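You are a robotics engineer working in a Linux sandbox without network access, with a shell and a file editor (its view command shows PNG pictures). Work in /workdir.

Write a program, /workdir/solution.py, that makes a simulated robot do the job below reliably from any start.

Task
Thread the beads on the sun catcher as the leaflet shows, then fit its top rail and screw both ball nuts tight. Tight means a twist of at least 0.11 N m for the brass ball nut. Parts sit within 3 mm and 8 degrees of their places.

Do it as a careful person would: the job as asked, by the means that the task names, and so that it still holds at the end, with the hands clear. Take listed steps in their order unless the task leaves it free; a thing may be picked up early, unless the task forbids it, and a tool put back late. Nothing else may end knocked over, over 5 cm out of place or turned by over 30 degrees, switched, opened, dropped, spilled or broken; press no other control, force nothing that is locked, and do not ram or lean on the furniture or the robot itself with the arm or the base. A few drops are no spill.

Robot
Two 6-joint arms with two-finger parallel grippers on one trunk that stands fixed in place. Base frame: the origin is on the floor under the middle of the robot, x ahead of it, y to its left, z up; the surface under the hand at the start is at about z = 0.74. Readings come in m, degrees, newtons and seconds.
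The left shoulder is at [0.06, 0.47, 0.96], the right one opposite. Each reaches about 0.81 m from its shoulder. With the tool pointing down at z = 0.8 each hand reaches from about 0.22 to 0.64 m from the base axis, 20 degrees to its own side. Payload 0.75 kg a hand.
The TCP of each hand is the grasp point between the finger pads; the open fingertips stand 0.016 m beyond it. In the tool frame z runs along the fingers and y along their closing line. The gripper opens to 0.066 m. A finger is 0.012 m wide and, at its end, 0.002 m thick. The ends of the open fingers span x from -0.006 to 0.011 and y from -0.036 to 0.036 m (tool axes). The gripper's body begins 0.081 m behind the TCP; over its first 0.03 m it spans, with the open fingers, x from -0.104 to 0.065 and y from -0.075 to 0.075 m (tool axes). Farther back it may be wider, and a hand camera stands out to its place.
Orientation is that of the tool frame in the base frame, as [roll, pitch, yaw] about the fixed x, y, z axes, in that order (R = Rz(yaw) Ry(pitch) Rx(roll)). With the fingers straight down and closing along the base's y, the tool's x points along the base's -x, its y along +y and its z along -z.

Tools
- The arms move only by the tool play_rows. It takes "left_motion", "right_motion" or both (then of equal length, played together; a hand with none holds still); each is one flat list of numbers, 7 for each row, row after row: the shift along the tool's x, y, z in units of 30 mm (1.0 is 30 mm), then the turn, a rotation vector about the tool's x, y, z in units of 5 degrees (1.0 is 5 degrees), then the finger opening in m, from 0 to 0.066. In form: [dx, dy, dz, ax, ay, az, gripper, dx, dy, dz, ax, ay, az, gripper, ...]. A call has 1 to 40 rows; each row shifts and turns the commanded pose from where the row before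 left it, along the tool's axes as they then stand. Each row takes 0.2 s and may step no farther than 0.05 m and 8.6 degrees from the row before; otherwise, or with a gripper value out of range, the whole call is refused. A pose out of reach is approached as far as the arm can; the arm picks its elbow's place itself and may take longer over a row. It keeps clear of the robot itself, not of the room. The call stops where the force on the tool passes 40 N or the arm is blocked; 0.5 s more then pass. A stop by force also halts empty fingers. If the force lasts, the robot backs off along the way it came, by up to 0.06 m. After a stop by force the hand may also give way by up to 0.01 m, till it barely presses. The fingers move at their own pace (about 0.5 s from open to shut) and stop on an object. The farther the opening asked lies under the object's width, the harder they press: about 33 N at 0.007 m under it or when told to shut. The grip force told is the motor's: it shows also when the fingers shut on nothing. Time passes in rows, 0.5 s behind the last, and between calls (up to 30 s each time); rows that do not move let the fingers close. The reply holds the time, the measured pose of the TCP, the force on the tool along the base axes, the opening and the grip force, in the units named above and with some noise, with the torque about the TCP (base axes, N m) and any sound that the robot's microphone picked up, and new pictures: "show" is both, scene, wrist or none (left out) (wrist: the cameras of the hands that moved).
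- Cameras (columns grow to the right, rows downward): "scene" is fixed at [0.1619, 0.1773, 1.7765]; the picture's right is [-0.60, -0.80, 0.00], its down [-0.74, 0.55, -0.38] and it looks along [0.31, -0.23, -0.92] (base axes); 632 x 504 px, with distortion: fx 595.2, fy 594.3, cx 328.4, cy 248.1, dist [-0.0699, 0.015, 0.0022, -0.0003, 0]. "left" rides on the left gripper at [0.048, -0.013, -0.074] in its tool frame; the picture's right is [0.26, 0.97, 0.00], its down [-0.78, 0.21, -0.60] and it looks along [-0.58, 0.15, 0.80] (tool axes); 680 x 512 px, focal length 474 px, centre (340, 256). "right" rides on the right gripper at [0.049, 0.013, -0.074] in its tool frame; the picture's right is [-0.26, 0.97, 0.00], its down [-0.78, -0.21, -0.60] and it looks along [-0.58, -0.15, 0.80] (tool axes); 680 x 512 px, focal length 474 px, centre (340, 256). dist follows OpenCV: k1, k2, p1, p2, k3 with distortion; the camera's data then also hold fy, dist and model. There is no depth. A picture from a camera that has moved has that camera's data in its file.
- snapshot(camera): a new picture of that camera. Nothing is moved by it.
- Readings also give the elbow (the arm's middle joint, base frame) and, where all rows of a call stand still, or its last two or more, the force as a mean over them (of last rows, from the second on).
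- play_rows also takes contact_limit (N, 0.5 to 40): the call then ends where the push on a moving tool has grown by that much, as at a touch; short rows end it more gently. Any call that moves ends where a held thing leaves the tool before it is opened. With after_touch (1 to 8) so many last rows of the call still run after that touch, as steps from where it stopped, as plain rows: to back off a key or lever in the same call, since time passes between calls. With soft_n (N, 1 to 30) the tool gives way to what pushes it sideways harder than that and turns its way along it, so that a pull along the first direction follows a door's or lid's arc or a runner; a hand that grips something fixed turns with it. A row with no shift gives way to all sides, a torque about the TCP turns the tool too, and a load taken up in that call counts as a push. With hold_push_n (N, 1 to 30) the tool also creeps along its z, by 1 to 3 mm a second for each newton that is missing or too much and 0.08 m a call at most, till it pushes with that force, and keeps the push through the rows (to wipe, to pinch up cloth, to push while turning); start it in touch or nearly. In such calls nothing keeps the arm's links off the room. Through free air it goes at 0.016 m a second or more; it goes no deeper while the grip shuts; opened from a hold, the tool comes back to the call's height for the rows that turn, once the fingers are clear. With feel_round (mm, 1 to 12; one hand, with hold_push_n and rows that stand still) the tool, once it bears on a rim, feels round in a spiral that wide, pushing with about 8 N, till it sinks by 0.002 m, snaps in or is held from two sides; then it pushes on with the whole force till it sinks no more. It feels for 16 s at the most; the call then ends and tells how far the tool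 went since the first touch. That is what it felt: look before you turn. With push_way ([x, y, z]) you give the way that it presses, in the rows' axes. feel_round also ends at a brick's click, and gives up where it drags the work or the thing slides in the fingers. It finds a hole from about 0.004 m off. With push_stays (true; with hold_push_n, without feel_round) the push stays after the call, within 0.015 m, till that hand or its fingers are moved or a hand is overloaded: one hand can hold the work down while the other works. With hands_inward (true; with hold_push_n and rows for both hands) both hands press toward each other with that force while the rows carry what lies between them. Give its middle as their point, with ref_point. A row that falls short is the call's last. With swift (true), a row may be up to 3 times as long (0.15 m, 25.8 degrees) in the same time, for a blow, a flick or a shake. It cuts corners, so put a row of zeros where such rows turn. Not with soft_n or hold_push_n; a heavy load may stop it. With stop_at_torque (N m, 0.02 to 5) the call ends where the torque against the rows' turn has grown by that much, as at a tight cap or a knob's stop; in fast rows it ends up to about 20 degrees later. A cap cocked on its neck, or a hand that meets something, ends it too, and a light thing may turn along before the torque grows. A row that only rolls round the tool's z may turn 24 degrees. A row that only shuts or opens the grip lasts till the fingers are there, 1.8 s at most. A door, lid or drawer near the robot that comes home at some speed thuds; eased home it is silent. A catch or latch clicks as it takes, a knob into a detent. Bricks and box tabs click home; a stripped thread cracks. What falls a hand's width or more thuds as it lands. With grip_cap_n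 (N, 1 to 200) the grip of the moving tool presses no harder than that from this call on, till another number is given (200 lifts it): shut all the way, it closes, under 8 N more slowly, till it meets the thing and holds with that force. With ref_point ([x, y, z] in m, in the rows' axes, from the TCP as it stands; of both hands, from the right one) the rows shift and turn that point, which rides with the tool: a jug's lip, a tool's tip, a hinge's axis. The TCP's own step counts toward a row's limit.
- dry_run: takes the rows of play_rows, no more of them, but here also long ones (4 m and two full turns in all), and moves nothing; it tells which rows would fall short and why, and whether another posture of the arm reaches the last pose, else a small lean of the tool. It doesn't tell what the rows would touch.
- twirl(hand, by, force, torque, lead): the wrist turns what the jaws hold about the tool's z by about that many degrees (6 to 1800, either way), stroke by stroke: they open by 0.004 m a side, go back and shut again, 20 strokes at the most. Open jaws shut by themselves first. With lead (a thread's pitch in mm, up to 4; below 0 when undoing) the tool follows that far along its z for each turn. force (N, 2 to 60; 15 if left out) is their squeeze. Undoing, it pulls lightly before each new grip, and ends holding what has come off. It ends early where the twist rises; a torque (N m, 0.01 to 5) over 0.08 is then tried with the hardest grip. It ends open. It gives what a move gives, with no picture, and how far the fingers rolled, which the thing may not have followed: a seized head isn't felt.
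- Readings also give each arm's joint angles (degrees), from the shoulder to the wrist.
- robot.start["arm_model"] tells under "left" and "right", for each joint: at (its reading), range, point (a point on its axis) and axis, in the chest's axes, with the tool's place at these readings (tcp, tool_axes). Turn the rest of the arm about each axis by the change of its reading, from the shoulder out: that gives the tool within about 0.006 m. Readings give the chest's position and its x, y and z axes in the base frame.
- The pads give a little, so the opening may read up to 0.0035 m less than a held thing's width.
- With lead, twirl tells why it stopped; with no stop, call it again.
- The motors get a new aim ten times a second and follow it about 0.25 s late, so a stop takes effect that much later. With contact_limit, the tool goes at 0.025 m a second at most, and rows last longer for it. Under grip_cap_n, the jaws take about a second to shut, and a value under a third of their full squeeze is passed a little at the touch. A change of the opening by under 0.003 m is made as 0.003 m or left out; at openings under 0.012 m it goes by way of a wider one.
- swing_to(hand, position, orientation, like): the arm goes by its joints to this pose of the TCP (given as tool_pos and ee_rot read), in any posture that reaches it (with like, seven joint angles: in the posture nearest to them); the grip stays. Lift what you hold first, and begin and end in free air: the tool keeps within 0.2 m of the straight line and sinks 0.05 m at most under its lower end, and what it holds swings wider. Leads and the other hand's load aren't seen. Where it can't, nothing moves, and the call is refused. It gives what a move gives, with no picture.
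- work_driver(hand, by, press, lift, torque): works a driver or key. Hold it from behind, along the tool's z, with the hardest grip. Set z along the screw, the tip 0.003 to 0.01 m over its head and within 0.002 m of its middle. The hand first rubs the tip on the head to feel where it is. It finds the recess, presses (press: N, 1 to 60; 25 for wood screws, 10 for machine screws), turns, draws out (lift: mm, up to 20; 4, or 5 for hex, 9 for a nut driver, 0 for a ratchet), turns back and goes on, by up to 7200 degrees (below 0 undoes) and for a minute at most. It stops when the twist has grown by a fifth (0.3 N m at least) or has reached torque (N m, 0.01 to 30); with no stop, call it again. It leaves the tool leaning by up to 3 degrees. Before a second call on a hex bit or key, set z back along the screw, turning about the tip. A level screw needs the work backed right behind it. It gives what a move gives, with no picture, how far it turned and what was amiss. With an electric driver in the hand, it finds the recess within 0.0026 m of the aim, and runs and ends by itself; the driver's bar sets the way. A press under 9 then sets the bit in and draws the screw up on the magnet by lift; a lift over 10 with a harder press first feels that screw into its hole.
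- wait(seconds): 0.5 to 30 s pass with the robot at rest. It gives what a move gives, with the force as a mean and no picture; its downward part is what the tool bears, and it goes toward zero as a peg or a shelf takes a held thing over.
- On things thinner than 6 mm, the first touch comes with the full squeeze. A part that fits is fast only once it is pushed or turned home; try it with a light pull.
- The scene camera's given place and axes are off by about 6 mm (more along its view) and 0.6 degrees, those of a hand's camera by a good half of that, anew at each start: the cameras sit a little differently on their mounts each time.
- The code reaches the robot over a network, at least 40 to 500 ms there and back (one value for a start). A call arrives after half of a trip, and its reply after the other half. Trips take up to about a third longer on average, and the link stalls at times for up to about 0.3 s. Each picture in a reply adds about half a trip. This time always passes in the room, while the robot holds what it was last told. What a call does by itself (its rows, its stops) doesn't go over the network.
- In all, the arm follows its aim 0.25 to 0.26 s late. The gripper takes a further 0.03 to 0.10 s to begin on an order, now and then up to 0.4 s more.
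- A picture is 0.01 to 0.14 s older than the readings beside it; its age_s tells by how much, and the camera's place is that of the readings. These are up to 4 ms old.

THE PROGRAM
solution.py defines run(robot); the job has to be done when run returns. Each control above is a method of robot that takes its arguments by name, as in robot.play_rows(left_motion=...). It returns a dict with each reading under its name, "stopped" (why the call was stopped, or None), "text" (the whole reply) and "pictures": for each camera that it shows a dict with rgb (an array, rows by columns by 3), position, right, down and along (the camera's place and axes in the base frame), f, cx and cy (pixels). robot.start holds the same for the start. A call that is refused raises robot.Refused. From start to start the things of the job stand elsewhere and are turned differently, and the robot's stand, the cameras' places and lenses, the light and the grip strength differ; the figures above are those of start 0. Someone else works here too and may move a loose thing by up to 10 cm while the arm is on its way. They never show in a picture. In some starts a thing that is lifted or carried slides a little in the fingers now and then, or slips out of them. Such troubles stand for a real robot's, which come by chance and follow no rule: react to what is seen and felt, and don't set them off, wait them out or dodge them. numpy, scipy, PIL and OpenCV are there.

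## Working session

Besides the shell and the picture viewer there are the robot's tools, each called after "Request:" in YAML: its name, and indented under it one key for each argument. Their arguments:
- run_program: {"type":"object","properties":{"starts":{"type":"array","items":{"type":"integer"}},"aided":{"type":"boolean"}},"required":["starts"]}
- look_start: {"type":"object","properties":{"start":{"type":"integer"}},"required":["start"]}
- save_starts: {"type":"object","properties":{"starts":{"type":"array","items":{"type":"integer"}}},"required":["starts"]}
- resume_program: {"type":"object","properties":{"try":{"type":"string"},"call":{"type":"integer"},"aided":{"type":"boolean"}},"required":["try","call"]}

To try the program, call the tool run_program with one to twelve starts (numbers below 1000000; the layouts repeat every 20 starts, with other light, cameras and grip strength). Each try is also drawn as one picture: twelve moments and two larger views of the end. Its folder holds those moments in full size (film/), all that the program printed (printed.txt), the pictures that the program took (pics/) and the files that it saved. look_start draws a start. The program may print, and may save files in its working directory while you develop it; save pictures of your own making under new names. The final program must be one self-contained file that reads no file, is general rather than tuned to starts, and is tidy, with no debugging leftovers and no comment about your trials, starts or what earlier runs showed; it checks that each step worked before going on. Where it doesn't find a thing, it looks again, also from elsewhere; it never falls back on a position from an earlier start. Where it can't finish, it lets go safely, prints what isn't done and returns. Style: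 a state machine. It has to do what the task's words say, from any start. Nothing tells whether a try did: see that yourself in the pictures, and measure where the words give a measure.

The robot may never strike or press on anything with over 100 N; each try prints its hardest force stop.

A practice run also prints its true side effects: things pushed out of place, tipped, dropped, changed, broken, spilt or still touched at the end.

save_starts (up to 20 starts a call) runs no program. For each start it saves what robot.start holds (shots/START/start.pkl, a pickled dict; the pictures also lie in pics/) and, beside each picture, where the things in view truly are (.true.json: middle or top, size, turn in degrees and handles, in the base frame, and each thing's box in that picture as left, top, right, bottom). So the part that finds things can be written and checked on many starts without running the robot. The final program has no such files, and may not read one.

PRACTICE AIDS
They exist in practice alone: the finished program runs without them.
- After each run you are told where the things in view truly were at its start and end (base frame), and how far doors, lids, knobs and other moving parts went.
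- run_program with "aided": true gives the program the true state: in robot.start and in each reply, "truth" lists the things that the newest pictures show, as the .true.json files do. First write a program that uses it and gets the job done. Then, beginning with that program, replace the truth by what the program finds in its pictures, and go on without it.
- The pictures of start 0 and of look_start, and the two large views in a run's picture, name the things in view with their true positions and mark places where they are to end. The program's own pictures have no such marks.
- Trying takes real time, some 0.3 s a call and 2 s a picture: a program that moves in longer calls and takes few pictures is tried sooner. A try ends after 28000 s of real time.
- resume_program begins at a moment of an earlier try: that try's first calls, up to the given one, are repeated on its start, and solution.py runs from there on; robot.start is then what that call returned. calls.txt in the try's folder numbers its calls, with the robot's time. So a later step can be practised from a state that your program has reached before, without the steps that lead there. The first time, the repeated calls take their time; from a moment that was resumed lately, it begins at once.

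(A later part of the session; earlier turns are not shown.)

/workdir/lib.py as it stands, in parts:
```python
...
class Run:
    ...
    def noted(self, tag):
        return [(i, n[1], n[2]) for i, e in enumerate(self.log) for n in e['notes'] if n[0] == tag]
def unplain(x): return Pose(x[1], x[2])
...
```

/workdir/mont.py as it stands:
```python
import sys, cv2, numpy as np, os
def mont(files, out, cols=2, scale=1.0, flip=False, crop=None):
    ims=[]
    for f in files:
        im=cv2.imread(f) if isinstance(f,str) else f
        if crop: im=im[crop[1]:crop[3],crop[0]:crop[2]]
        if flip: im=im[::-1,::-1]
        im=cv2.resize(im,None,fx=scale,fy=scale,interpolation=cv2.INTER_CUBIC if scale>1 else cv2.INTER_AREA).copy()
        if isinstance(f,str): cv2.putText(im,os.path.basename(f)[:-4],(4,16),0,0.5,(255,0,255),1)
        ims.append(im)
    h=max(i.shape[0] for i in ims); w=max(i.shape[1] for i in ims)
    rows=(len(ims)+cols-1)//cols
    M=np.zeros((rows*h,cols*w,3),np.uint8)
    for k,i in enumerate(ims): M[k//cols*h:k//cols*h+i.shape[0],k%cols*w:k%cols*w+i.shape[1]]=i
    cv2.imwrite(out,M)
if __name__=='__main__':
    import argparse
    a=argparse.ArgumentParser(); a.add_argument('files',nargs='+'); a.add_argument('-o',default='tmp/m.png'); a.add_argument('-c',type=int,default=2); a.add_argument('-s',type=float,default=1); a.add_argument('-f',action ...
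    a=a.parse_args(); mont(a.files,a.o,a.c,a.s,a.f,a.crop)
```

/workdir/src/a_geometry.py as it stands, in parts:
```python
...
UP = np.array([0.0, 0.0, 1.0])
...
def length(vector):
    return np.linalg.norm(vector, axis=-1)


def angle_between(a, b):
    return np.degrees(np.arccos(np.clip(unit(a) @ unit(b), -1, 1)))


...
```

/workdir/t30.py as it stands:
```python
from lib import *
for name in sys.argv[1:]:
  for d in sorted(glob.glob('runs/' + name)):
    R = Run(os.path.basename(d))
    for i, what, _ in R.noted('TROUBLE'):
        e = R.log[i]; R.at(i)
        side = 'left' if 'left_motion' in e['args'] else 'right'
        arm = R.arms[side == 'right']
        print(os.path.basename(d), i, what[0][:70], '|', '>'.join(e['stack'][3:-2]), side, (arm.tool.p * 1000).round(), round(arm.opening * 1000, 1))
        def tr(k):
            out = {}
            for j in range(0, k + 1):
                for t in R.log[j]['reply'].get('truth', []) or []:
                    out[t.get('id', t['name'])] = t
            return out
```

Request:
run_program:
  starts: [20,21,22,23,24,25,26,27,28,29,30,31]
  aided: true

```text
start 20: the program ran to its end; ended at 2062 s after 1061 calls; force stops 0; side effects: none; picture: runs/032_start20/film.png
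truly, at the start (base frame, m): sun catcher frame middle [0.582, -0.07, 0.812], turned -94.0 degrees; big blue round bead middle [0.572, 0.186, 0.755], turned 157.0 degrees; big green bicone bead middle [0.449, 0.019, 0.75], turned -25.0 degrees; big yellow round bead middle [0.455, -0.215, 0.75], turned 106.0 degrees; big red barrel bead middle [0.544, -0.284, 0.755], turned 140.0 degrees; big purple bicone bead middle [0.421, 0.113, 0.75], turned -84.0 degrees; big green bicone bead middle [0.416, -0.409, 0.755], turned -36.0 degrees; big yellow round bead middle [0.416, 0.268, 0.75], turned -57.0 degrees; big orange round bead middle [0.522, -0.349, 0.755], turned -44.0 degrees; big blue round bead middle [0.52, 0.137, 0.755], turned 141.0 degrees; big red barrel bead middle [0.544, -0.206, 0.75], turned -89.0 degrees; big blue round bead middle [0.47, 0.156, 0.755], turned 36.0 degrees; big green bicone bead middle [0.456, 0.328, 0.75], turned 50.0 degrees; big yellow round bead middle [0.54, 0.073, 0.75], turned 1.0 degrees; big red barrel bead middle [0.488, 0.28, 0.755], turned -90.0 degrees; big purple bicone bead middle [0.473, -0.442, 0.755], turned -26.0 degrees
truly, at the end (base frame, m): sun catcher frame middle [0.35, -0.082, 0.812], turned -87.0 degrees; big blue round bead middle [0.353, -0.123, 0.772], turned 26.0 degrees; big green bicone bead middle [0.353, -0.122, 0.792], turned -15.0 degrees; big yellow round bead middle [0.348, -0.043, 0.812], turned -15.0 degrees; big red barrel bead middle [0.353, -0.122, 0.832], turned 38.0 degrees; big purple bicone bead middle [0.353, -0.122, 0.852], turned -12.0 degrees; big green bicone bead middle [0.348, -0.043, 0.792], turned -60.0 degrees; big yellow round bead middle [0.35, -0.082, 0.792], turned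 71.0 degrees; big orange round bead middle [0.35, -0.082, 0.812], turned -19.0 degrees; big blue round bead middle [0.35, -0.082, 0.832], turned 22.0 degrees; big red barrel bead middle [0.35, -0.082, 0.852], turned -30.0 degrees; big blue round bead middle [0.348, -0.043, 0.772], turned -47.0 degrees; big green bicone bead middle [0.35, -0.082, 0.772], turned -173.0 degrees; big yellow round bead middle [0.353, -0.122, 0.812], turned 8.0 degrees; big red barrel bead middle [0.348, -0.043, 0.832], turned 102.0 degrees; big purple bicone bead middle [0.348, -0.043, 0.852], turned -118.0 degrees
Setback: the blue bead isn't where it was.
The nut at 88 mm took a twist of 0.20 N m.
The nut at -88 mm took a twist of 0.20 N m.
The sun catcher is assembled.
cpu 60 calls 1062

start 21: the program ran to its end; ended at 1739 s after 926 calls; force stops 0; side effects: none; picture: runs/032_start21/film.png
truly, at the start (base frame, m): sun catcher frame middle [0.51, -0.047, 0.812], turned -126.0 degrees; big blue round bead middle [0.489, 0.264, 0.755], turned -5.0 degrees; big green bicone bead middle [0.509, 0.121, 0.75], turned 53.0 degrees; big yellow round bead middle [0.388, -0.168, 0.75], turned -111.0 degrees; big red barrel bead middle [0.391, -0.284, 0.755], turned -90.0 degrees; big purple bicone bead middle [0.47, 0.204, 0.755], turned -86.0 degrees; big green bicone bead middle [0.396, -0.357, 0.755], turned 167.0 degrees; big yellow round bead middle [0.491, 0.376, 0.75], turned 14.0 degrees; big orange round bead middle [0.44, -0.286, 0.755], turned -90.0 degrees; big blue round bead middle [0.434, 0.25, 0.755], turned -123.0 degrees; big red barrel bead middle [0.437, -0.243, 0.755], turned 119.0 degrees; big blue round bead middle [0.519, 0.207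, 0.755], turned -65.0 degrees; big green bicone bead middle [0.365, 0.259, 0.75], turned 172.0 degrees; big yellow round bead middle [0.398, 0.105, 0.75], turned 108.0 degrees; big red barrel bead middle [0.362, 0.318, 0.75], turned -104.0 degrees; big purple bicone bead middle [0.336, -0.207, 0.75], turned 155.0 degrees
truly, at the end (base frame, m): sun catcher frame middle [0.379, -0.061, 0.812], turned 140.0 degrees; big blue round bead middle [0.349, -0.034, 0.772], turned -111.0 degrees; big green bicone bead middle [0.349, -0.034, 0.792], turned 24.0 degrees; big yellow round bead middle [0.409, -0.087, 0.812], turned 109.0 degrees; big red barrel bead middle [0.349, -0.035, 0.832], turned -155.0 degrees; big purple bicone bead middle [0.349, -0.034, 0.852], turned 174.0 degrees; big green bicone bead middle [0.409, -0.087, 0.792], turned -86.0 degrees; big yellow round bead middle [0.379, -0.061, 0.792], turned -116.0 degrees; big orange round bead middle [0.379, -0.061, 0.812], turned 32.0 degrees; big blue round bead middle [0.409, -0.087, 0.772], turned 4.0 degrees; big red barrel bead middle [0.379, -0.061, 0.852], turned 73.0 degrees; big blue round bead middle [0.379, -0.061, 0.832], turned -157.0 degrees; big green bicone bead middle [0.379, -0.06, 0.772], turned -46.0 degrees; big yellow round bead middle [0.349, -0.035, 0.812], turned -110.0 degrees; big red barrel bead middle [0.409, -0.087, 0.832], turned -1.0 degrees; big purple bicone bead middle [0.41, -0.087, 0.852], turned -73.0 degrees
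The nut at 88 mm took a twist of 0.19 N m.
The nut at -88 mm took a twist of 0.17 N m.
The sun catcher is assembled.
cpu 66 calls 927

start 22: the program ran to its end; ended at 2043 s after 1084 calls; force stops 0; side effects: none; picture: runs/032_start22/film.png
truly, at the start (base frame, m): sun catcher frame middle [0.431, -0.149, 0.812], turned 59.0 degrees; big blue round bead middle [0.371, 0.149, 0.75], turned -91.0 degrees; big green bicone bead middle [0.325, 0.017, 0.75], turned 124.0 degrees; big yellow round bead middle [0.413, -0.315, 0.755], turned 115.0 degrees; big red barrel bead middle [0.483, -0.309, 0.755], turned -26.0 degrees; big purple bicone bead middle [0.492, 0.019, 0.75], turned -153.0 degrees; big green bicone bead middle [0.334, -0.324, 0.75], turned 102.0 degrees; big yellow round bead middle [0.499, 0.235, 0.755], turned 83.0 degrees; big orange round bead middle [0.395, -0.37, 0.755], turned 114.0 degrees; big blue round bead middle [0.421, 0.022, 0.75], turned 138.0 degrees; big red barrel bead middle [0.485, -0.405, 0.755], turned -69.0 degrees; big blue round bead middle [0.446, 0.159, 0.755], turned 140.0 degrees; big green bicone bead middle [0.404, 0.242, 0.755], turned -172.0 degrees; big yellow round bead middle [0.509, 0.15, 0.755], turned -136.0 degrees; big red barrel bead middle [0.467, 0.236, 0.755], turned -54.0 degrees; big purple bicone bead middle [0.337, -0.503, 0.751], turned 10.0 degrees
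truly, at the end (base frame, m): sun catcher frame middle [0.309, -0.12, 0.812], turned 88.0 degrees; big blue round bead middle [0.311, -0.079, 0.772], turned 27.0 degrees; big green bicone bead middle [0.311, -0.079, 0.792], turned 142.0 degrees; big yellow round bead middle [0.309, -0.119, 0.792], turned -178.0 degrees; big red barrel bead middle [0.31, -0.079, 0.832], turned -103.0 degrees; big purple bicone bead middle [0.31, -0.079, 0.852], turned 167.0 degrees; big green bicone bead middle [0.309, -0.119, 0.772], turned -164.0 degrees; big yellow round bead middle [0.31, -0.079, 0.812], turned 167.0 degrees; big orange round bead middle [0.309, -0.119, 0.812], turned -171.0 degrees; big blue round bead middle [0.309, -0.119, 0.832], turned -45.0 degrees; big red barrel bead middle [0.307, -0.16, 0.832], turned -42.0 degrees; big blue round bead middle [0.308, -0.16, 0.772], turned -170.0 degrees; big green bicone bead middle [0.307, -0.159, 0.792], turned 166.0 degrees; big yellow round bead middle [0.307, -0.16, 0.812], turned -122.0 degrees; big red barrel bead middle [0.309, -0.119, 0.852], turned 109.0 degrees; big purple bicone bead middle [0.307, -0.16, 0.852], turned 22.0 degrees
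Setback: the blue bead isn't where it was.
Setback: the purple bead has turned in the fingers.
Setback: the right arm stopped: out of reach.
The nut at 88 mm took a twist of 0.17 N m.
The nut at -88 mm took a twist of 0.22 N m.
The sun catcher is assembled.
cpu 91 calls 1085

start 23: the program ran to its end; ended at 1925 s after 846 calls; force stops 0; side effects: none; picture: runs/032_start23/film.png
truly, at the start (base frame, m): sun catcher frame middle [0.411, -0.082, 0.812], turned -142.0 degrees; big blue round bead middle [0.416, 0.2, 0.755], turned -90.0 degrees; big green bicone bead middle [0.368, 0.143, 0.755], turned -111.0 degrees; big yellow round bead middle [0.34, -0.279, 0.755], turned -90.0 degrees; big red barrel bead middle [0.356, -0.36, 0.755], turned -76.0 degrees; big purple bicone bead middle [0.363, 0.071, 0.75], turned -60.0 degrees; big green bicone bead middle [0.365, -0.44, 0.755], turned -80.0 degrees; big yellow round bead middle [0.394, 0.291, 0.755], turned 4.0 degrees; big orange round bead middle [0.371, -0.212, 0.75], turned 53.0 degrees; big blue round bead middle [0.371, 0.204, 0.755], turned -90.0 degrees; big red barrel bead middle [0.411, -0.262, 0.755], turned 156.0 degrees; big blue round bead middle [0.472, 0.213, 0.755], turned 23.0 degrees; big green bicone bead middle [0.312, 0.136, 0.75], turned 56.0 degrees; big yellow round bead middle [0.458, 0.128, 0.755], turned -169.0 degrees; big red barrel bead middle [0.466, 0.329, 0.75], turned 35.0 degrees; big purple bicone bead middle [0.447, -0.443, 0.755], turned 101.0 degrees
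truly, at the end (base frame, m): sun catcher frame middle [0.274, -0.087, 0.812], turned -87.0 degrees; big blue round bead middle [0.273, -0.047, 0.772], turned 150.0 degrees; big green bicone bead middle [0.276, -0.126, 0.792], turned 6.0 degrees; big yellow round bead middle [0.276, -0.126, 0.812], turned -66.0 degrees; big red barrel bead middle [0.276, -0.126, 0.832], turned -36.0 degrees; big purple bicone bead middle [0.273, -0.047, 0.852], turned 44.0 degrees; big green bicone bead middle [0.275, -0.087, 0.772], turned -125.0 degrees; big yellow round bead middle [0.275, -0.087, 0.792], turned 154.0 degrees; big orange round bead middle [0.274, -0.086, 0.812], turned -5.0 degrees; big blue round bead middle [0.276, -0.126, 0.772], turned 40.0 degrees; big red barrel bead middle [0.273, -0.047, 0.832], turned -141.0 degrees; big blue round bead middle [0.275, -0.087, 0.832], turned 65.0 degrees; big green bicone bead middle [0.273, -0.047, 0.792], turned -110.0 degrees; big yellow round bead middle [0.273, -0.047, 0.812], turned 133.0 degrees; big red barrel bead middle [0.275, -0.087, 0.852], turned 175.0 degrees; big purple bicone bead middle [0.276, -0.126, 0.852], turned -124.0 degrees
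The nut at 88 mm took a twist of 0.19 N m.
The nut at -88 mm took a twist of 0.21 N m.
The sun catcher is assembled.
cpu 59 calls 847

start 24: the program ran to its end; ended at 2268 s after 1119 calls; force stops 0; side effects: none; picture: runs/032_start24/film.png
truly, at the start (base frame, m): sun catcher frame middle [0.44, 0.012, 0.812], turned -31.0 degrees; big blue round bead middle [0.524, 0.214, 0.755], turned 36.0 degrees; big green bicone bead middle [0.408, 0.21, 0.755], turned 85.0 degrees; big yellow round bead middle [0.436, -0.32, 0.755], turned 57.0 degrees; big red barrel bead middle [0.45, -0.12, 0.75], turned -161.0 degrees; big purple bicone bead middle [0.479, 0.159, 0.755], turned -33.0 degrees; big green bicone bead middle [0.441, -0.438, 0.75], turned 103.0 degrees; big yellow round bead middle [0.477, 0.32, 0.755], turned 175.0 degrees; big orange round bead middle [0.433, -0.236, 0.755], turned -41.0 degrees; big blue round bead middle [0.456, 0.216, 0.755], turned -77.0 degrees; big red barrel bead middle [0.393, -0.3, 0.755], turned 116.0 degrees; big blue round bead middle [0.502, 0.26, 0.755], turned -176.0 degrees; big green bicone bead middle [0.422, 0.277, 0.755], turned 155.0 degrees; big yellow round bead middle [0.36, 0.151, 0.75], turned -163.0 degrees; big red barrel bead middle [0.378, 0.381, 0.75], turned 21.0 degrees; big purple bicone bead middle [0.333, -0.316, 0.75], turned 155.0 degrees
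truly, at the end (base frame, m): sun catcher frame middle [0.291, -0.105, 0.812], turned -89.0 degrees; big blue round bead middle [0.291, -0.105, 0.832], turned -27.0 degrees; big green bicone bead middle [0.292, -0.145, 0.792], turned -118.0 degrees; big yellow round bead middle [0.291, -0.066, 0.812], turned 46.0 degrees; big red barrel bead middle [0.291, -0.105, 0.852], turned -84.0 degrees; big purple bicone bead middle [0.292, -0.144, 0.852], turned 6.0 degrees; big green bicone bead middle [0.291, -0.105, 0.772], turned 47.0 degrees; big yellow round bead middle [0.291, -0.105, 0.792], turned -82.0 degrees; big orange round bead middle [0.291, -0.105, 0.812], turned -40.0 degrees; big blue round bead middle [0.292, -0.145, 0.772], turned 124.0 degrees; big red barrel bead middle [0.292, -0.144, 0.832], turned 77.0 degrees; big blue round bead middle [0.29, -0.066, 0.772], turned 74.0 degrees; big green bicone bead middle [0.29, -0.066, 0.792], turned 27.0 degrees; big yellow round bead middle [0.292, -0.145, 0.812], turned 20.0 degrees; big red barrel bead middle [0.29, -0.066, 0.832], turned -148.0 degrees; big purple bicone bead middle [0.29, -0.066, 0.852], turned 175.0 degrees
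Setback: the yellow bead isn't where it was.
Setback: the right arm stopped: stopped in row 7 (right hand): the held thing left the tool; the commanded pose is now the measured one.
Setback: the nut has turned in the fingers.
The nut at 88 mm took a twist of 0.19 N m.
The nut at -88 mm took a twist of 0.18 N m.
The sun catcher is assembled.
cpu 79 calls 1120

start 25: the program ran to its end; ended at 2041 s after 925 calls; force stops 0; side effects: none; picture: runs/032_start25/film.png
truly, at the start (base frame, m): sun catcher frame middle [0.379, -0.097, 0.812], turned -162.0 degrees; big blue round bead middle [0.45, 0.198, 0.755], turned 84.0 degrees; big green bicone bead middle [0.358, 0.146, 0.755], turned -58.0 degrees; big yellow round bead middle [0.324, -0.21, 0.75], turned -81.0 degrees; big red barrel bead middle [0.457, -0.33, 0.755], turned -19.0 degrees; big purple bicone bead middle [0.418, 0.131, 0.755], turned -90.0 degrees; big green bicone bead middle [0.359, -0.43, 0.755], turned 180.0 degrees; big yellow round bead middle [0.464, 0.286, 0.755], turned 12.0 degrees; big orange round bead middle [0.408, -0.31, 0.755], turned -17.0 degrees; big blue round bead middle [0.396, 0.194, 0.755], turned 115.0 degrees; big red barrel bead middle [0.333, -0.273, 0.755], turned -148.0 degrees; big blue round bead middle [0.374, 0.044, 0.75], turned 39.0 degrees; big green bicone bead middle [0.482, 0.33, 0.75], turned 10.0 degrees; big yellow round bead middle [0.455, 0.15, 0.755], turned -6.0 degrees; big red barrel bead middle [0.404, 0.289, 0.755], turned -127.0 degrees; big purple bicone bead middle [0.28, -0.259, 0.75], turned 66.0 degrees
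truly, at the end (base frame, m): sun catcher frame middle [0.347, -0.064, 0.812], turned 149.0 degrees; big blue round bead middle [0.38, -0.084, 0.772], turned -64.0 degrees; big green bicone bead middle [0.38, -0.085, 0.792], turned 97.0 degrees; big yellow round bead middle [0.312, -0.044, 0.812], turned 120.0 degrees; big red barrel bead middle [0.347, -0.064, 0.852], turned -61.0 degrees; big purple bicone bead middle [0.381, -0.084, 0.852], turned 151.0 degrees; big green bicone bead middle [0.347, -0.064, 0.772], turned 143.0 degrees; big yellow round bead middle [0.347, -0.064, 0.792], turned -107.0 degrees; big orange round bead middle [0.347, -0.064, 0.812], turned -69.0 degrees; big blue round bead middle [0.313, -0.043, 0.772], turned -30.0 degrees; big red barrel bead middle [0.38, -0.084, 0.832], turned 154.0 degrees; big blue round bead middle [0.347, -0.064, 0.832], turned 162.0 degrees; big green bicone bead middle [0.312, -0.044, 0.792], turned -97.0 degrees; big yellow round bead middle [0.38, -0.085, 0.812], turned 101.0 degrees; big red barrel bead middle [0.312, -0.044, 0.832], turned 135.0 degrees; big purple bicone bead middle [0.312, -0.044, 0.852], turned 48.0 degrees
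Setback: the blue bead isn't where it was.
The nut at 88 mm took a twist of 0.17 N m.
The nut at -88 mm took a twist of 0.19 N m.
The sun catcher is assembled.
cpu 59 calls 926

start 26: the program ran to its end; ended at 2466 s after 1293 calls; force stops 0; side effects: none; picture: runs/032_start26/film.png
truly, at the start (base frame, m): sun catcher frame middle [0.456, -0.01, 0.812], turned 16.0 degrees; big blue round bead middle [0.458, 0.253, 0.755], turned 122.0 degrees; big green bicone bead middle [0.543, 0.119, 0.75], turned -158.0 degrees; big yellow round bead middle [0.463, -0.21, 0.755], turned 21.0 degrees; big red barrel bead middle [0.515, -0.281, 0.755], turned -161.0 degrees; big purple bicone bead middle [0.421, 0.183, 0.75], turned 67.0 degrees; big green bicone bead middle [0.55, -0.358, 0.755], turned 129.0 degrees; big yellow round bead middle [0.575, 0.215, 0.755], turned -63.0 degrees; big orange round bead middle [0.421, -0.162, 0.75], turned 4.0 degrees; big blue round bead middle [0.474, 0.185, 0.755], turned -163.0 degrees; big red barrel bead middle [0.431, -0.289, 0.755], turned -79.0 degrees; big blue round bead middle [0.479, 0.122, 0.75], turned -35.0 degrees; big green bicone bead middle [0.434, 0.381, 0.75], turned 66.0 degrees; big yellow round bead middle [0.53, 0.205, 0.755], turned -124.0 degrees; big red barrel bead middle [0.552, 0.381, 0.75], turned -141.0 degrees; big purple bicone bead middle [0.396, -0.438, 0.75], turned 86.0 degrees
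truly, at the end (base frame, m): sun catcher frame middle [0.412, -0.046, 0.812], turned -44.0 degrees; big blue round bead middle [0.382, -0.019, 0.772], turned -93.0 degrees; big green bicone bead middle [0.44, -0.074, 0.792], turned -143.0 degrees; big yellow round bead middle [0.411, -0.047, 0.792], turned 25.0 degrees; big red barrel bead middle [0.44, -0.074, 0.832], turned 169.0 degrees; big purple bicone bead middle [0.44, -0.074, 0.852], turned -12.0 degrees; big green bicone bead middle [0.382, -0.019, 0.792], turned 129.0 degrees; big yellow round bead middle [0.44, -0.074, 0.812], turned -163.0 degrees; big orange round bead middle [0.411, -0.047, 0.812], turned 20.0 degrees; big blue round bead middle [0.411, -0.047, 0.832], turned -117.0 degrees; big red barrel bead middle [0.382, -0.019, 0.832], turned -176.0 degrees; big blue round bead middle [0.44, -0.074, 0.772], turned 35.0 degrees; big green bicone bead middle [0.411, -0.047, 0.772], turned -148.0 degrees; big yellow round bead middle [0.382, -0.019, 0.812], turned 100.0 degrees; big red barrel bead middle [0.411, -0.047, 0.852], turned 63.0 degrees; big purple bicone bead middle [0.382, -0.019, 0.852], turned -16.0 degrees
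Setback: the left arm stopped: out of reach.
Setback: the right arm stopped: stopped in row 5 (right hand): the held thing left the tool; the commanded pose is now the measured one.
The nut at 88 mm took a twist of 0.19 N m.
The nut at -88 mm took a twist of 0.18 N m.
The sun catcher is assembled.
cpu 80 calls 1294

start 27: the program ran to its end; ended at 1980 s after 915 calls; force stops 0; side effects: none; picture: runs/032_start27/film.png
truly, at the start (base frame, m): sun catcher frame middle [0.404, -0.077, 0.812], turned 155.0 degrees; big blue round bead middle [0.401, 0.201, 0.755], turned -89.0 degrees; big green bicone bead middle [0.367, 0.148, 0.755], turned -3.0 degrees; big yellow round bead middle [0.374, -0.375, 0.755], turned 107.0 degrees; big red barrel bead middle [0.329, -0.253, 0.755], turned -94.0 degrees; big purple bicone bead middle [0.452, 0.076, 0.75], turned -38.0 degrees; big green bicone bead middle [0.363, -0.455, 0.755], turned 86.0 degrees; big yellow round bead middle [0.455, 0.268, 0.755], turned -89.0 degrees; big orange round bead middle [0.414, -0.253, 0.755], turned -107.0 degrees; big blue round bead middle [0.357, 0.205, 0.755], turned -89.0 degrees; big red barrel bead middle [0.336, -0.206, 0.75], turned -13.0 degrees; big blue round bead middle [0.453, 0.2, 0.755], turned -89.0 degrees; big green bicone bead middle [0.351, 0.295, 0.755], turned 133.0 degrees; big yellow round bead middle [0.364, 0.07, 0.75], turned -93.0 degrees; big red barrel bead middle [0.405, 0.269, 0.755], turned -89.0 degrees; big purple bicone bead middle [0.418, -0.448, 0.755], turned -109.0 degrees
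truly, at the end (base frame, m): sun catcher frame middle [0.35, -0.067, 0.812], turned 147.0 degrees; big blue round bead middle [0.383, -0.089, 0.772], turned 45.0 degrees; big green bicone bead middle [0.383, -0.088, 0.792], turned 178.0 degrees; big yellow round bead middle [0.349, -0.067, 0.792], turned 69.0 degrees; big red barrel bead middle [0.383, -0.088, 0.832], turned -38.0 degrees; big purple bicone bead middle [0.383, -0.089, 0.852], turned 11.0 degrees; big green bicone bead middle [0.349, -0.067, 0.772], turned 42.0 degrees; big yellow round bead middle [0.316, -0.046, 0.812], turned 1.0 degrees; big orange round bead middle [0.349, -0.067, 0.812], turned -42.0 degrees; big blue round bead middle [0.316, -0.046, 0.772], turned 124.0 degrees; big red barrel bead middle [0.349, -0.067, 0.852], turned -41.0 degrees; big blue round bead middle [0.349, -0.067, 0.832], turned 69.0 degrees; big green bicone bead middle [0.315, -0.046, 0.792], turned 36.0 degrees; big yellow round bead middle [0.383, -0.088, 0.812], turned -45.0 degrees; big red barrel bead middle [0.316, -0.046, 0.832], turned 112.0 degrees; big purple bicone bead middle [0.316, -0.046, 0.852], turned 153.0 degrees
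Setback: the green bead isn't where it was.
The nut at 88 mm took a twist of 0.17 N m.
The nut at -88 mm took a twist of 0.17 N m.
The sun catcher is assembled.
cpu 70 calls 916

start 28: the program ran to its end; ended at 2498 s after 1173 calls; force stops 0; side effects: none; picture: runs/032_start28/film.png
truly, at the start (base frame, m): sun catcher frame middle [0.376, -0.048, 0.812], turned 11.0 degrees; big blue round bead middle [0.437, 0.121, 0.75], turned -87.0 degrees; big green bicone bead middle [0.391, 0.124, 0.75], turned -180.0 degrees; big yellow round bead middle [0.373, -0.216, 0.755], turned 172.0 degrees; big red barrel bead middle [0.329, -0.212, 0.755], turned 39.0 degrees; big purple bicone bead middle [0.323, 0.125, 0.75], turned -17.0 degrees; big green bicone bead middle [0.426, -0.338, 0.755], turned -116.0 degrees; big yellow round bead middle [0.517, 0.381, 0.75], turned -65.0 degrees; big orange round bead middle [0.449, -0.234, 0.755], turned -172.0 degrees; big blue round bead middle [0.408, 0.254, 0.755], turned -153.0 degrees; big red barrel bead middle [0.344, -0.154, 0.75], turned -47.0 degrees; big blue round bead middle [0.467, 0.248, 0.755], turned -90.0 degrees; big green bicone bead middle [0.316, 0.272, 0.75], turned -89.0 degrees; big yellow round bead middle [0.458, 0.205, 0.755], turned -166.0 degrees; big red barrel bead middle [0.316, 0.38, 0.75], turned 119.0 degrees; big purple bicone bead middle [0.452, -0.392, 0.755], turned -107.0 degrees
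truly, at the end (base frame, m): sun catcher frame middle [0.343, -0.062, 0.812], turned -30.0 degrees; big blue round bead middle [0.343, -0.063, 0.832], turned -21.0 degrees; big green bicone bead middle [0.377, -0.083, 0.792], turned -178.0 degrees; big yellow round bead middle [0.308, -0.043, 0.812], turned 136.0 degrees; big red barrel bead middle [0.377, -0.083, 0.832], turned 30.0 degrees; big purple bicone bead middle [0.377, -0.083, 0.852], turned 68.0 degrees; big green bicone bead middle [0.308, -0.043, 0.792], turned -152.0 degrees; big yellow round bead middle [0.343, -0.063, 0.792], turned 85.0 degrees; big orange round bead middle [0.343, -0.063, 0.812], turned -180.0 degrees; big blue round bead middle [0.377, -0.083, 0.772], turned -17.0 degrees; big red barrel bead middle [0.342, -0.063, 0.852], turned -21.0 degrees; big blue round bead middle [0.308, -0.043, 0.772], turned 60.0 degrees; big green bicone bead middle [0.342, -0.062, 0.772], turned 92.0 degrees; big yellow round bead middle [0.377, -0.083, 0.812], turned 16.0 degrees; big red barrel bead middle [0.308, -0.043, 0.832], turned -51.0 degrees; big purple bicone bead middle [0.308, -0.043, 0.852], turned 136.0 degrees
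Setback: the blue bead isn't where it was.
Setback: the yellow bead has turned in the fingers.
Setback: the yellow bead has turned in the fingers.
Setback: the right arm stopped: stopped in row 5 (right hand): the held thing left the tool; the commanded pose is now the measured one.
The nut at 88 mm took a twist of 0.17 N m.
The nut at -88 mm took a twist of 0.18 N m.
The sun catcher is assembled.
cpu 86 calls 1174

start 29: the program ran to its end; ended at 1737 s after 947 calls; force stops 0; side effects: none; picture: runs/032_start29/film.png
truly, at the start (base frame, m): sun catcher frame middle [0.482, -0.116, 0.812], turned -176.0 degrees; big blue round bead middle [0.419, 0.205, 0.755], turned -78.0 degrees; big green bicone bead middle [0.38, 0.056, 0.75], turned -23.0 degrees; big yellow round bead middle [0.392, -0.358, 0.755], turned 65.0 degrees; big red barrel bead middle [0.385, -0.209, 0.75], turned -134.0 degrees; big purple bicone bead middle [0.467, 0.072, 0.75], turned 21.0 degrees; big green bicone bead middle [0.473, -0.44, 0.755], turned -112.0 degrees; big yellow round bead middle [0.363, 0.155, 0.75], turned -68.0 degrees; big orange round bead middle [0.491, -0.285, 0.755], turned -87.0 degrees; big blue round bead middle [0.422, 0.159, 0.755], turned 75.0 degrees; big red barrel bead middle [0.44, -0.329, 0.755], turned 144.0 degrees; big blue round bead middle [0.517, 0.198, 0.755], turned -90.0 degrees; big green bicone bead middle [0.376, 0.318, 0.751], turned -111.0 degrees; big yellow round bead middle [0.492, 0.116, 0.755], turned -83.0 degrees; big red barrel bead middle [0.502, 0.236, 0.755], turned 5.0 degrees; big purple bicone bead middle [0.37, -0.446, 0.755], turned -63.0 degrees
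truly, at the end (base frame, m): sun catcher frame middle [0.379, -0.072, 0.812], turned 138.0 degrees; big blue round bead middle [0.349, -0.045, 0.772], turned 126.0 degrees; big green bicone bead middle [0.409, -0.098, 0.792], turned 41.0 degrees; big yellow round bead middle [0.379, -0.071, 0.792], turned 6.0 degrees; big red barrel bead middle [0.409, -0.098, 0.832], turned -100.0 degrees; big purple bicone bead middle [0.349, -0.045, 0.852], turned 101.0 degrees; big green bicone bead middle [0.35, -0.045, 0.792], turned 146.0 degrees; big yellow round bead middle [0.349, -0.045, 0.812], turned 103.0 degrees; big orange round bead middle [0.379, -0.071, 0.812], turned 168.0 degrees; big blue round bead middle [0.409, -0.098, 0.772], turned 170.0 degrees; big red barrel bead middle [0.349, -0.045, 0.832], turned 85.0 degrees; big blue round bead middle [0.379, -0.071, 0.832], turned 127.0 degrees; big green bicone bead middle [0.379, -0.072, 0.772], turned 11.0 degrees; big yellow round bead middle [0.409, -0.098, 0.812], turned -57.0 degrees; big red barrel bead middle [0.379, -0.071, 0.852], turned -167.0 degrees; big purple bicone bead middle [0.409, -0.098, 0.852], turned -156.0 degrees
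Setback: the blue bead isn't where it was.
The nut at 88 mm took a twist of 0.17 N m.
The nut at -88 mm took a twist of 0.18 N m.
The sun catcher is assembled.
cpu 72 calls 948

start 30: the program ran to its end; ended at 1994 s after 1011 calls; force stops 0; side effects: none; picture: runs/032_start30/film.png
truly, at the start (base frame, m): sun catcher frame middle [0.371, -0.008, 0.812], turned -7.0 degrees; big blue round bead middle [0.366, 0.25, 0.755], turned -90.0 degrees; big green bicone bead middle [0.407, 0.245, 0.755], turned -89.0 degrees; big yellow round bead middle [0.29, -0.229, 0.755], turned -90.0 degrees; big red barrel bead middle [0.285, -0.157, 0.75], turned -7.0 degrees; big purple bicone bead middle [0.406, 0.119, 0.75], turned 84.0 degrees; big green bicone bead middle [0.315, -0.403, 0.755], turned -139.0 degrees; big yellow round bead middle [0.311, 0.333, 0.755], turned 31.0 degrees; big orange round bead middle [0.391, -0.209, 0.755], turned 149.0 degrees; big blue round bead middle [0.332, 0.105, 0.75], turned 57.0 degrees; big red barrel bead middle [0.353, -0.288, 0.755], turned 73.0 degrees; big blue round bead middle [0.36, 0.205, 0.755], turned -74.0 degrees; big green bicone bead middle [0.39, 0.378, 0.75], turned -30.0 degrees; big yellow round bead middle [0.28, 0.1, 0.75], turned -24.0 degrees; big red barrel bead middle [0.44, 0.381, 0.75], turned -157.0 degrees; big purple bicone bead middle [0.391, -0.4, 0.755], turned 58.0 degrees
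truly, at the end (base frame, m): sun catcher frame middle [0.321, -0.068, 0.812], turned -32.0 degrees; big blue round bead middle [0.287, -0.046, 0.772], turned 127.0 degrees; big green bicone bead middle [0.354, -0.089, 0.792], turned 77.0 degrees; big yellow round bead middle [0.321, -0.068, 0.792], turned -139.0 degrees; big red barrel bead middle [0.321, -0.067, 0.852], turned 47.0 degrees; big purple bicone bead middle [0.354, -0.089, 0.852], turned 140.0 degrees; big green bicone bead middle [0.321, -0.068, 0.772], turned -63.0 degrees; big yellow round bead middle [0.287, -0.047, 0.812], turned -105.0 degrees; big orange round bead middle [0.321, -0.068, 0.812], turned -149.0 degrees; big blue round bead middle [0.321, -0.068, 0.832], turned -135.0 degrees; big red barrel bead middle [0.354, -0.089, 0.832], turned 17.0 degrees; big blue round bead middle [0.354, -0.089, 0.772], turned 101.0 degrees; big green bicone bead middle [0.287, -0.046, 0.792], turned -130.0 degrees; big yellow round bead middle [0.355, -0.089, 0.812], turned 136.0 degrees; big red barrel bead middle [0.287, -0.047, 0.832], turned -35.0 degrees; big purple bicone bead middle [0.287, -0.047, 0.852], turned -15.0 degrees
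Setback: the nut has turned in the fingers.
The nut at 88 mm took a twist of 0.20 N m.
The nut at -88 mm took a twist of 0.18 N m.
The sun catcher is assembled.
cpu 85 calls 1012

start 31: the program ran to its end; ended at 1826 s after 981 calls; force stops 0; side effects: none; picture: runs/032_start31/film.png
truly, at the start (base frame, m): sun catcher frame middle [0.491, -0.043, 0.812], turned 2.0 degrees; big blue round bead middle [0.555, 0.195, 0.755], turned -92.0 degrees; big green bicone bead middle [0.5, 0.07, 0.75], turned 75.0 degrees; big yellow round bead middle [0.538, -0.334, 0.755], turned 80.0 degrees; big red barrel bead middle [0.48, -0.299, 0.755], turned -178.0 degrees; big purple bicone bead middle [0.544, 0.126, 0.755], turned 164.0 degrees; big green bicone bead middle [0.379, -0.293, 0.75], turned -112.0 degrees; big yellow round bead middle [0.628, 0.078, 0.75], turned -110.0 degrees; big orange round bead middle [0.531, -0.277, 0.755], turned 34.0 degrees; big blue round bead middle [0.513, 0.217, 0.755], turned -94.0 degrees; big red barrel bead middle [0.542, -0.208, 0.75], turned 178.0 degrees; big blue round bead middle [0.567, 0.074, 0.75], turned 164.0 degrees; big green bicone bead middle [0.352, 0.299, 0.75], turned -83.0 degrees; big yellow round bead middle [0.448, 0.045, 0.75], turned -95.0 degrees; big red barrel bead middle [0.454, 0.331, 0.75], turned -176.0 degrees; big purple bicone bead middle [0.454, -0.444, 0.755], turned 49.0 degrees
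truly, at the end (base frame, m): sun catcher frame middle [0.411, -0.081, 0.812], turned -44.0 degrees; big blue round bead middle [0.44, -0.109, 0.772], turned -71.0 degrees; big green bicone bead middle [0.439, -0.109, 0.792], turned 79.0 degrees; big yellow round bead middle [0.411, -0.082, 0.792], turned 68.0 degrees; big red barrel bead middle [0.439, -0.109, 0.832], turned 124.0 degrees; big purple bicone bead middle [0.439, -0.11, 0.852], turned 178.0 degrees; big green bicone bead middle [0.382, -0.054, 0.792], turned -171.0 degrees; big yellow round bead middle [0.439, -0.109, 0.812], turned -166.0 degrees; big orange round bead middle [0.411, -0.082, 0.812], turned 37.0 degrees; big blue round bead middle [0.382, -0.053, 0.772], turned 167.0 degrees; big red barrel bead middle [0.41, -0.082, 0.852], turned -165.0 degrees; big blue round bead middle [0.41, -0.082, 0.832], turned 166.0 degrees; big green bicone bead middle [0.41, -0.082, 0.772], turned 48.0 degrees; big yellow round bead middle [0.382, -0.054, 0.812], turned -8.0 degrees; big red barrel bead middle [0.382, -0.054, 0.832], turned 53.0 degrees; big purple bicone bead middle [0.382, -0.054, 0.852], turned -74.0 degrees
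The nut at 88 mm took a twist of 0.18 N m.
The nut at -88 mm took a twist of 0.19 N m.
The sun catcher is assembled.
cpu 63 calls 982
```

```bash
cd /workdir && python - <<'EOF'
from lib import *
for d in sorted(glob.glob('runs/032*') + glob.glob('runs/027*')):
    R = Run(os.path.basename(d))
    for tag in ('tight', 'not tight'):
        for i, w, _ in R.noted(tag):
            print(os.path.basename(d)[-7:], i, tag, f'drag {w[1]:.3f} F {w[4]:.0f}', ' '.join(f'{100*t:.0f}' for t in w[2]))
EOF
python t30.py '032*' | grep -v "isn't where" | cut -c1-190
```

```text
start13 866 tight drag 0.050 F 32 -4 -6 -5 5 6 13 15 16 19
start13 996 tight drag 0.050 F 32 12 13 15 17 9 10 7 10 7 6 -1 3 5 3 4 15 18 22
start14 818 tight drag 0.040 F 33 29 38
start14 925 tight drag 0.050 F 33 6 12 10 6 5 0 1 4 13 12 10 22 26
start14 804 not tight drag 0.040 F 33 5 3 6 5 5 5 7 6 6 5 6 10 3 9 7 7 10 7 8 11 6 8 6 6
start15 870 tight drag 0.065 F 33 4 6 12 20 20
start15 982 tight drag 0.060 F 33 9 12 11 15 20 24
start16 840 tight drag 0.050 F 33 7 5 1 -2 -1 -3 6 3 11 12 15 15 26
start16 949 tight drag 0.060 F 33 4 1 -1 -5 -2 9 11 10 16 19 23
start17 841 tight drag 0.060 F 30 4 8 17 13 15 13 13 12 7 7 3 -1 0 2 4 2 21 23 26
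start17 956 tight drag 0.060 F 30 8 9 10 5 2 -2 5 0 -2 2 6 5 12 16 20 21
start18 954 tight drag 0.050 F 33 16 23 24
start18 1063 tight drag 0.050 F 33 -7 -9 0 2 6 7 10 10 11 13 23 20
start18 939 not tight drag 0.050 F 32 12 14 16 -5 -1 3 -5 -2 0 9 12 10 12 7 6 12 7 9 7 9 7 8 6 7
start19 1003 tight drag 0.050 F 33 6 6 6 2 -1 2 -2 5 13 8 12 13 15 15 22
start19 1116 tight drag 0.050 F 33 7 7 4 5 6 -6 1 -1 7 10 11 13 17 20
start20 892 tight drag 0.060 F 30 3 -3 -4 -5 -5 2 18 25 16
start20 1055 tight drag 0.060 F 30 18 19 22
start20 870 not tight drag 0.060 F 30 12 15 5 12 11 11 8 9 12 7 8 -4 3 8 4 7 9 10 9 10 7 5 10 10
start20 1022 not tight drag 0.060 F 23 10 8 13 13 16 13 9 -2 8 -1 6 9 6 13 8 14 8 -1 7 10 8 5 -4 -2
start21 805 tight drag 0.055 F 33 0 2 -2 3 2 3 2 6 6 3 0 6 6 6 8 8 5 23 30
start21 920 tight drag 0.060 F 32 3 5 6 -1 -1 4 8 4 16 15 21
start22 943 tight drag 0.050 F 33 6 7 11 6 7 2 -5 4 6 10 16 12 21 18
start22 1078 tight drag 0.060 F 33 26 39
start22 1063 not tight drag 0.060 F 32 9 14 19 16 4 6 6 5 8 3 5 7 6 6 8 6 11 3 10 6 4 12 9 7
start23 741 tight drag 0.050 F 25 4 13 13 10 11 11 15 12 7 7 9 8 3 -1 5 -6 6 17 18 21
start23 840 tight drag 0.050 F 25 9 15 19 28
start24 995 tight drag 0.050 F 26 -1 3 10 16 32
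start24 1113 tight drag 0.050 F 26 10 16 13 12 12 11 11 10 4 0 1 0 0 -11 8 11 19 23
start24 974 not tight drag 0.050 F 26 0 -8 -7 -1 4 9 10 13 13 15 17 13 0 9 5 4 6 3 7 6 6 6 6 8
start25 812 tight drag 0.050 F 30 10 14 17 18 16
start25 919 tight drag 0.050 F 30 7 5 3 2 -9 3 9 10 14 16 19 22
start26 1082 tight drag 0.060 F 23 10 9 9 6 6 8 -4 -2 1 1 -5 2 10 14 16 17 24
start26 1287 tight drag 0.060 F 24 -5 0 -3 1 13 18 22
start26 1251 not tight drag 0.060 F 23 4 4 4 6 5 5 0 -4 -3 -3 1 2 5 6 6 4 6 4 8 5 4 4 7 1
start27 793 tight drag 0.050 F 33 7 13 13 20 17
start27 909 tight drag 0.050 F 33 5 10 10 10 7 4 -4 -4 -7 4 3 6 7 11 15 16 20
start28 1064 tight drag 0.040 F 32 7 1 5 9 10 7 12 8 11 13 11 7 13 10 12 9 9 16 8 13 20 11 21
start28 1167 tight drag 0.050 F 33 10 11 14 18 21
start28 1021 not tight drag 0.040 F 33 13 11 18 1 3 3 4 9 7 15 14 9 4 2 7 11 10 6 7 8 5 10 9 10
start29 832 tight drag 0.050 F 32 4 2 5 10 4 17 16 10 24
start29 941 tight drag 0.050 F 33 2 7 4 12 14 19 16 19
start30 886 tight drag 0.060 F 27 1 1 -7 -8 -2 1 12 26 22
start30 1005 tight drag 0.060 F 26 10 14 14 14 7 7 5 4 7 -3 0 4 3 -2 2 3 17 16 21
start30 865 not tight drag 0.060 F 28 6 12 5 5 2 1 1 3 -7 -4 0 1 5 8 2 7 5 2 8 7 5 3 6 6
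start31 813 tight drag 0.040 F 19 10 3 11 14 17 16 21
start31 975 tight drag 0.050 F 20 3 2 0 -4 9 6 19 20 19
start31 953 not tight drag 0.050 F 20 2 5 3 0 -3 2 -5 7 2 -4 9 2 5 2 7 5 4 11 10 9 3 7 7 3
032_start22 512 the purple bead has turned in the fingers | fetch>take right [ 351. -504.  785.] 22.3
032_start22 592 the right arm stopped: out of reach | thread>slip_on>look_beside>travel>go right [ 317. -130.  942.] 21.2
032_start24 508 the right arm stopped: stopped in row 7 (right hand): the held thing l | thread>slip_on>look_beside>travel>go right [ 387. -278.  939.] 0.0
032_start24 753 the nut has turned in the fingers | start_nut>slip_on>look_beside>travel>go right [268. -21. 935.] 16.2
032_start26 181 the left arm stopped: out of reach | thread>slip_on>hover left [449. -64. 910.] 20.0
032_start26 846 the right arm stopped: stopped in row 5 (right hand): the held thing l | regrasp>put_down>travel>go right [ 361. -225.  917.] 0.0
032_start28 303 the yellow bead has turned in the fingers | thread>slip_on>look_beside>go left [264. -10. 911.] 19.9
032_start28 432 the yellow bead has turned in the fingers | thread>slip_on left [373. -59. 892.] 20.0
032_start28 783 the right arm stopped: stopped in row 5 (right hand): the held thing l | regrasp>put_down>travel>go right [ 392. -251.  928.] 0.0
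032_start30 587 the nut has turned in the fingers | start_nut>slip_on right [243. -22. 913.] 15.7
```

```bash
cd /workdir && python - <<'EOF'
from lib import *
for name, end in (('032_start28', 303), ('032_start28', 432), ('026_start13', 194), ('032_start22', 512)):
    R = Run(name); print(name)
    for i, w, d in R.noted('held') + R.noted('track'):
        if end - 16 < i <= end:
            P = unplain(d['pose'])
            t = [x for x in R.log[i]['reply'].get('truth') or [] if d['kind'] in x['name'] and length(np.array(x['centre']) - P.p) < 0.02]
            sl = 'SLID %.0f' % angle_between(unplain(d['slid']).axis, UP) if 'SLID' in [x for x in w if isinstance(x, str)] else ''
            print(i, 'held' if 'slid' in d else 'track', 'true', t and t[0]['tilt'], 'mine %.0f' % angle_between(P.axis, UP), sl, w[4:6] if 'slid' in d else w[3:])
EOF
```

```text
032_start28
301 held true 3 mine 3  [array([59.,  0., 23.,  0.,  0.]), array([79,  0, 29,  0,  0])]
302 held true 18 mine 0 SLID 11 [array([32.,  0.,  0.,  0.,  0.]), array([69,  0, 29,  0,  0])]
303 held true 13 mine 1 SLID 13 [array([47.,  8.,  0.,  0.,  0.]), array([66, 27,  0,  0,  0])]
289 track true 0 mine 0  [array([50.,  0., 17.,  0.,  0.]), array([75,  0, 20,  0,  0])]
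296 track true 0 mine 0  [array([64.,  0., 18.,  0.,  0.]), array([87,  0, 24,  0,  0])]
032_start28
424 held true 21 mine 1 SLID 11 [array([38.,  0.,  1.,  0.,  0.]), array([69,  0, 28,  0,  0])]
431 held true 16 mine 0 SLID 15 [array([48.,  0.,  2.,  0.,  0.]), array([67,  0, 29,  0,  0])]
026_start13
186 held true 3 mine 3  [array([51.,  0., 29.,  0.,  0.]), array([69,  0, 29,  0,  0])]
187 held true 1 mine 1  [array([54.,  0., 20.,  0.,  0.]), array([69,  0, 30,  0,  0])]
188 held true 2 mine 2  [array([59.,  0., 19.,  0.,  0.]), array([69,  0, 30,  0,  0])]
194 held true 23 mine 3 SLID 22 [array([52.,  0.,  2.,  0.,  0.]), array([67,  0, 29,  0,  0])]
181 track true 0 mine 0  [array([75.,  0., 15.,  0.,  0.]), array([90,  0, 24,  0,  0])]
032_start22
499 held true 1 mine 0  [array([45.,  0., 29.,  0.,  0.]), array([85,  0, 33,  0,  0])]
512 held true 17 mine 17  [array([ 0., 82.,  0.,  0., 27.,  0.,  0.]), array([ 0, 91,  0,  0, 33,  0,  0])]
503 track true 16 mine 16  [array([ 0., 65.,  0., 14.,  0.,  0.,  0.]), array([ 0, 83,  0, 20,  0,  0,  0])]
507 track true 16 mine 16  [array([ 0., 73.,  0.,  0., 17.,  0.,  0.]), array([  0, 103,   0,   0,  26,   0,   0])]
```

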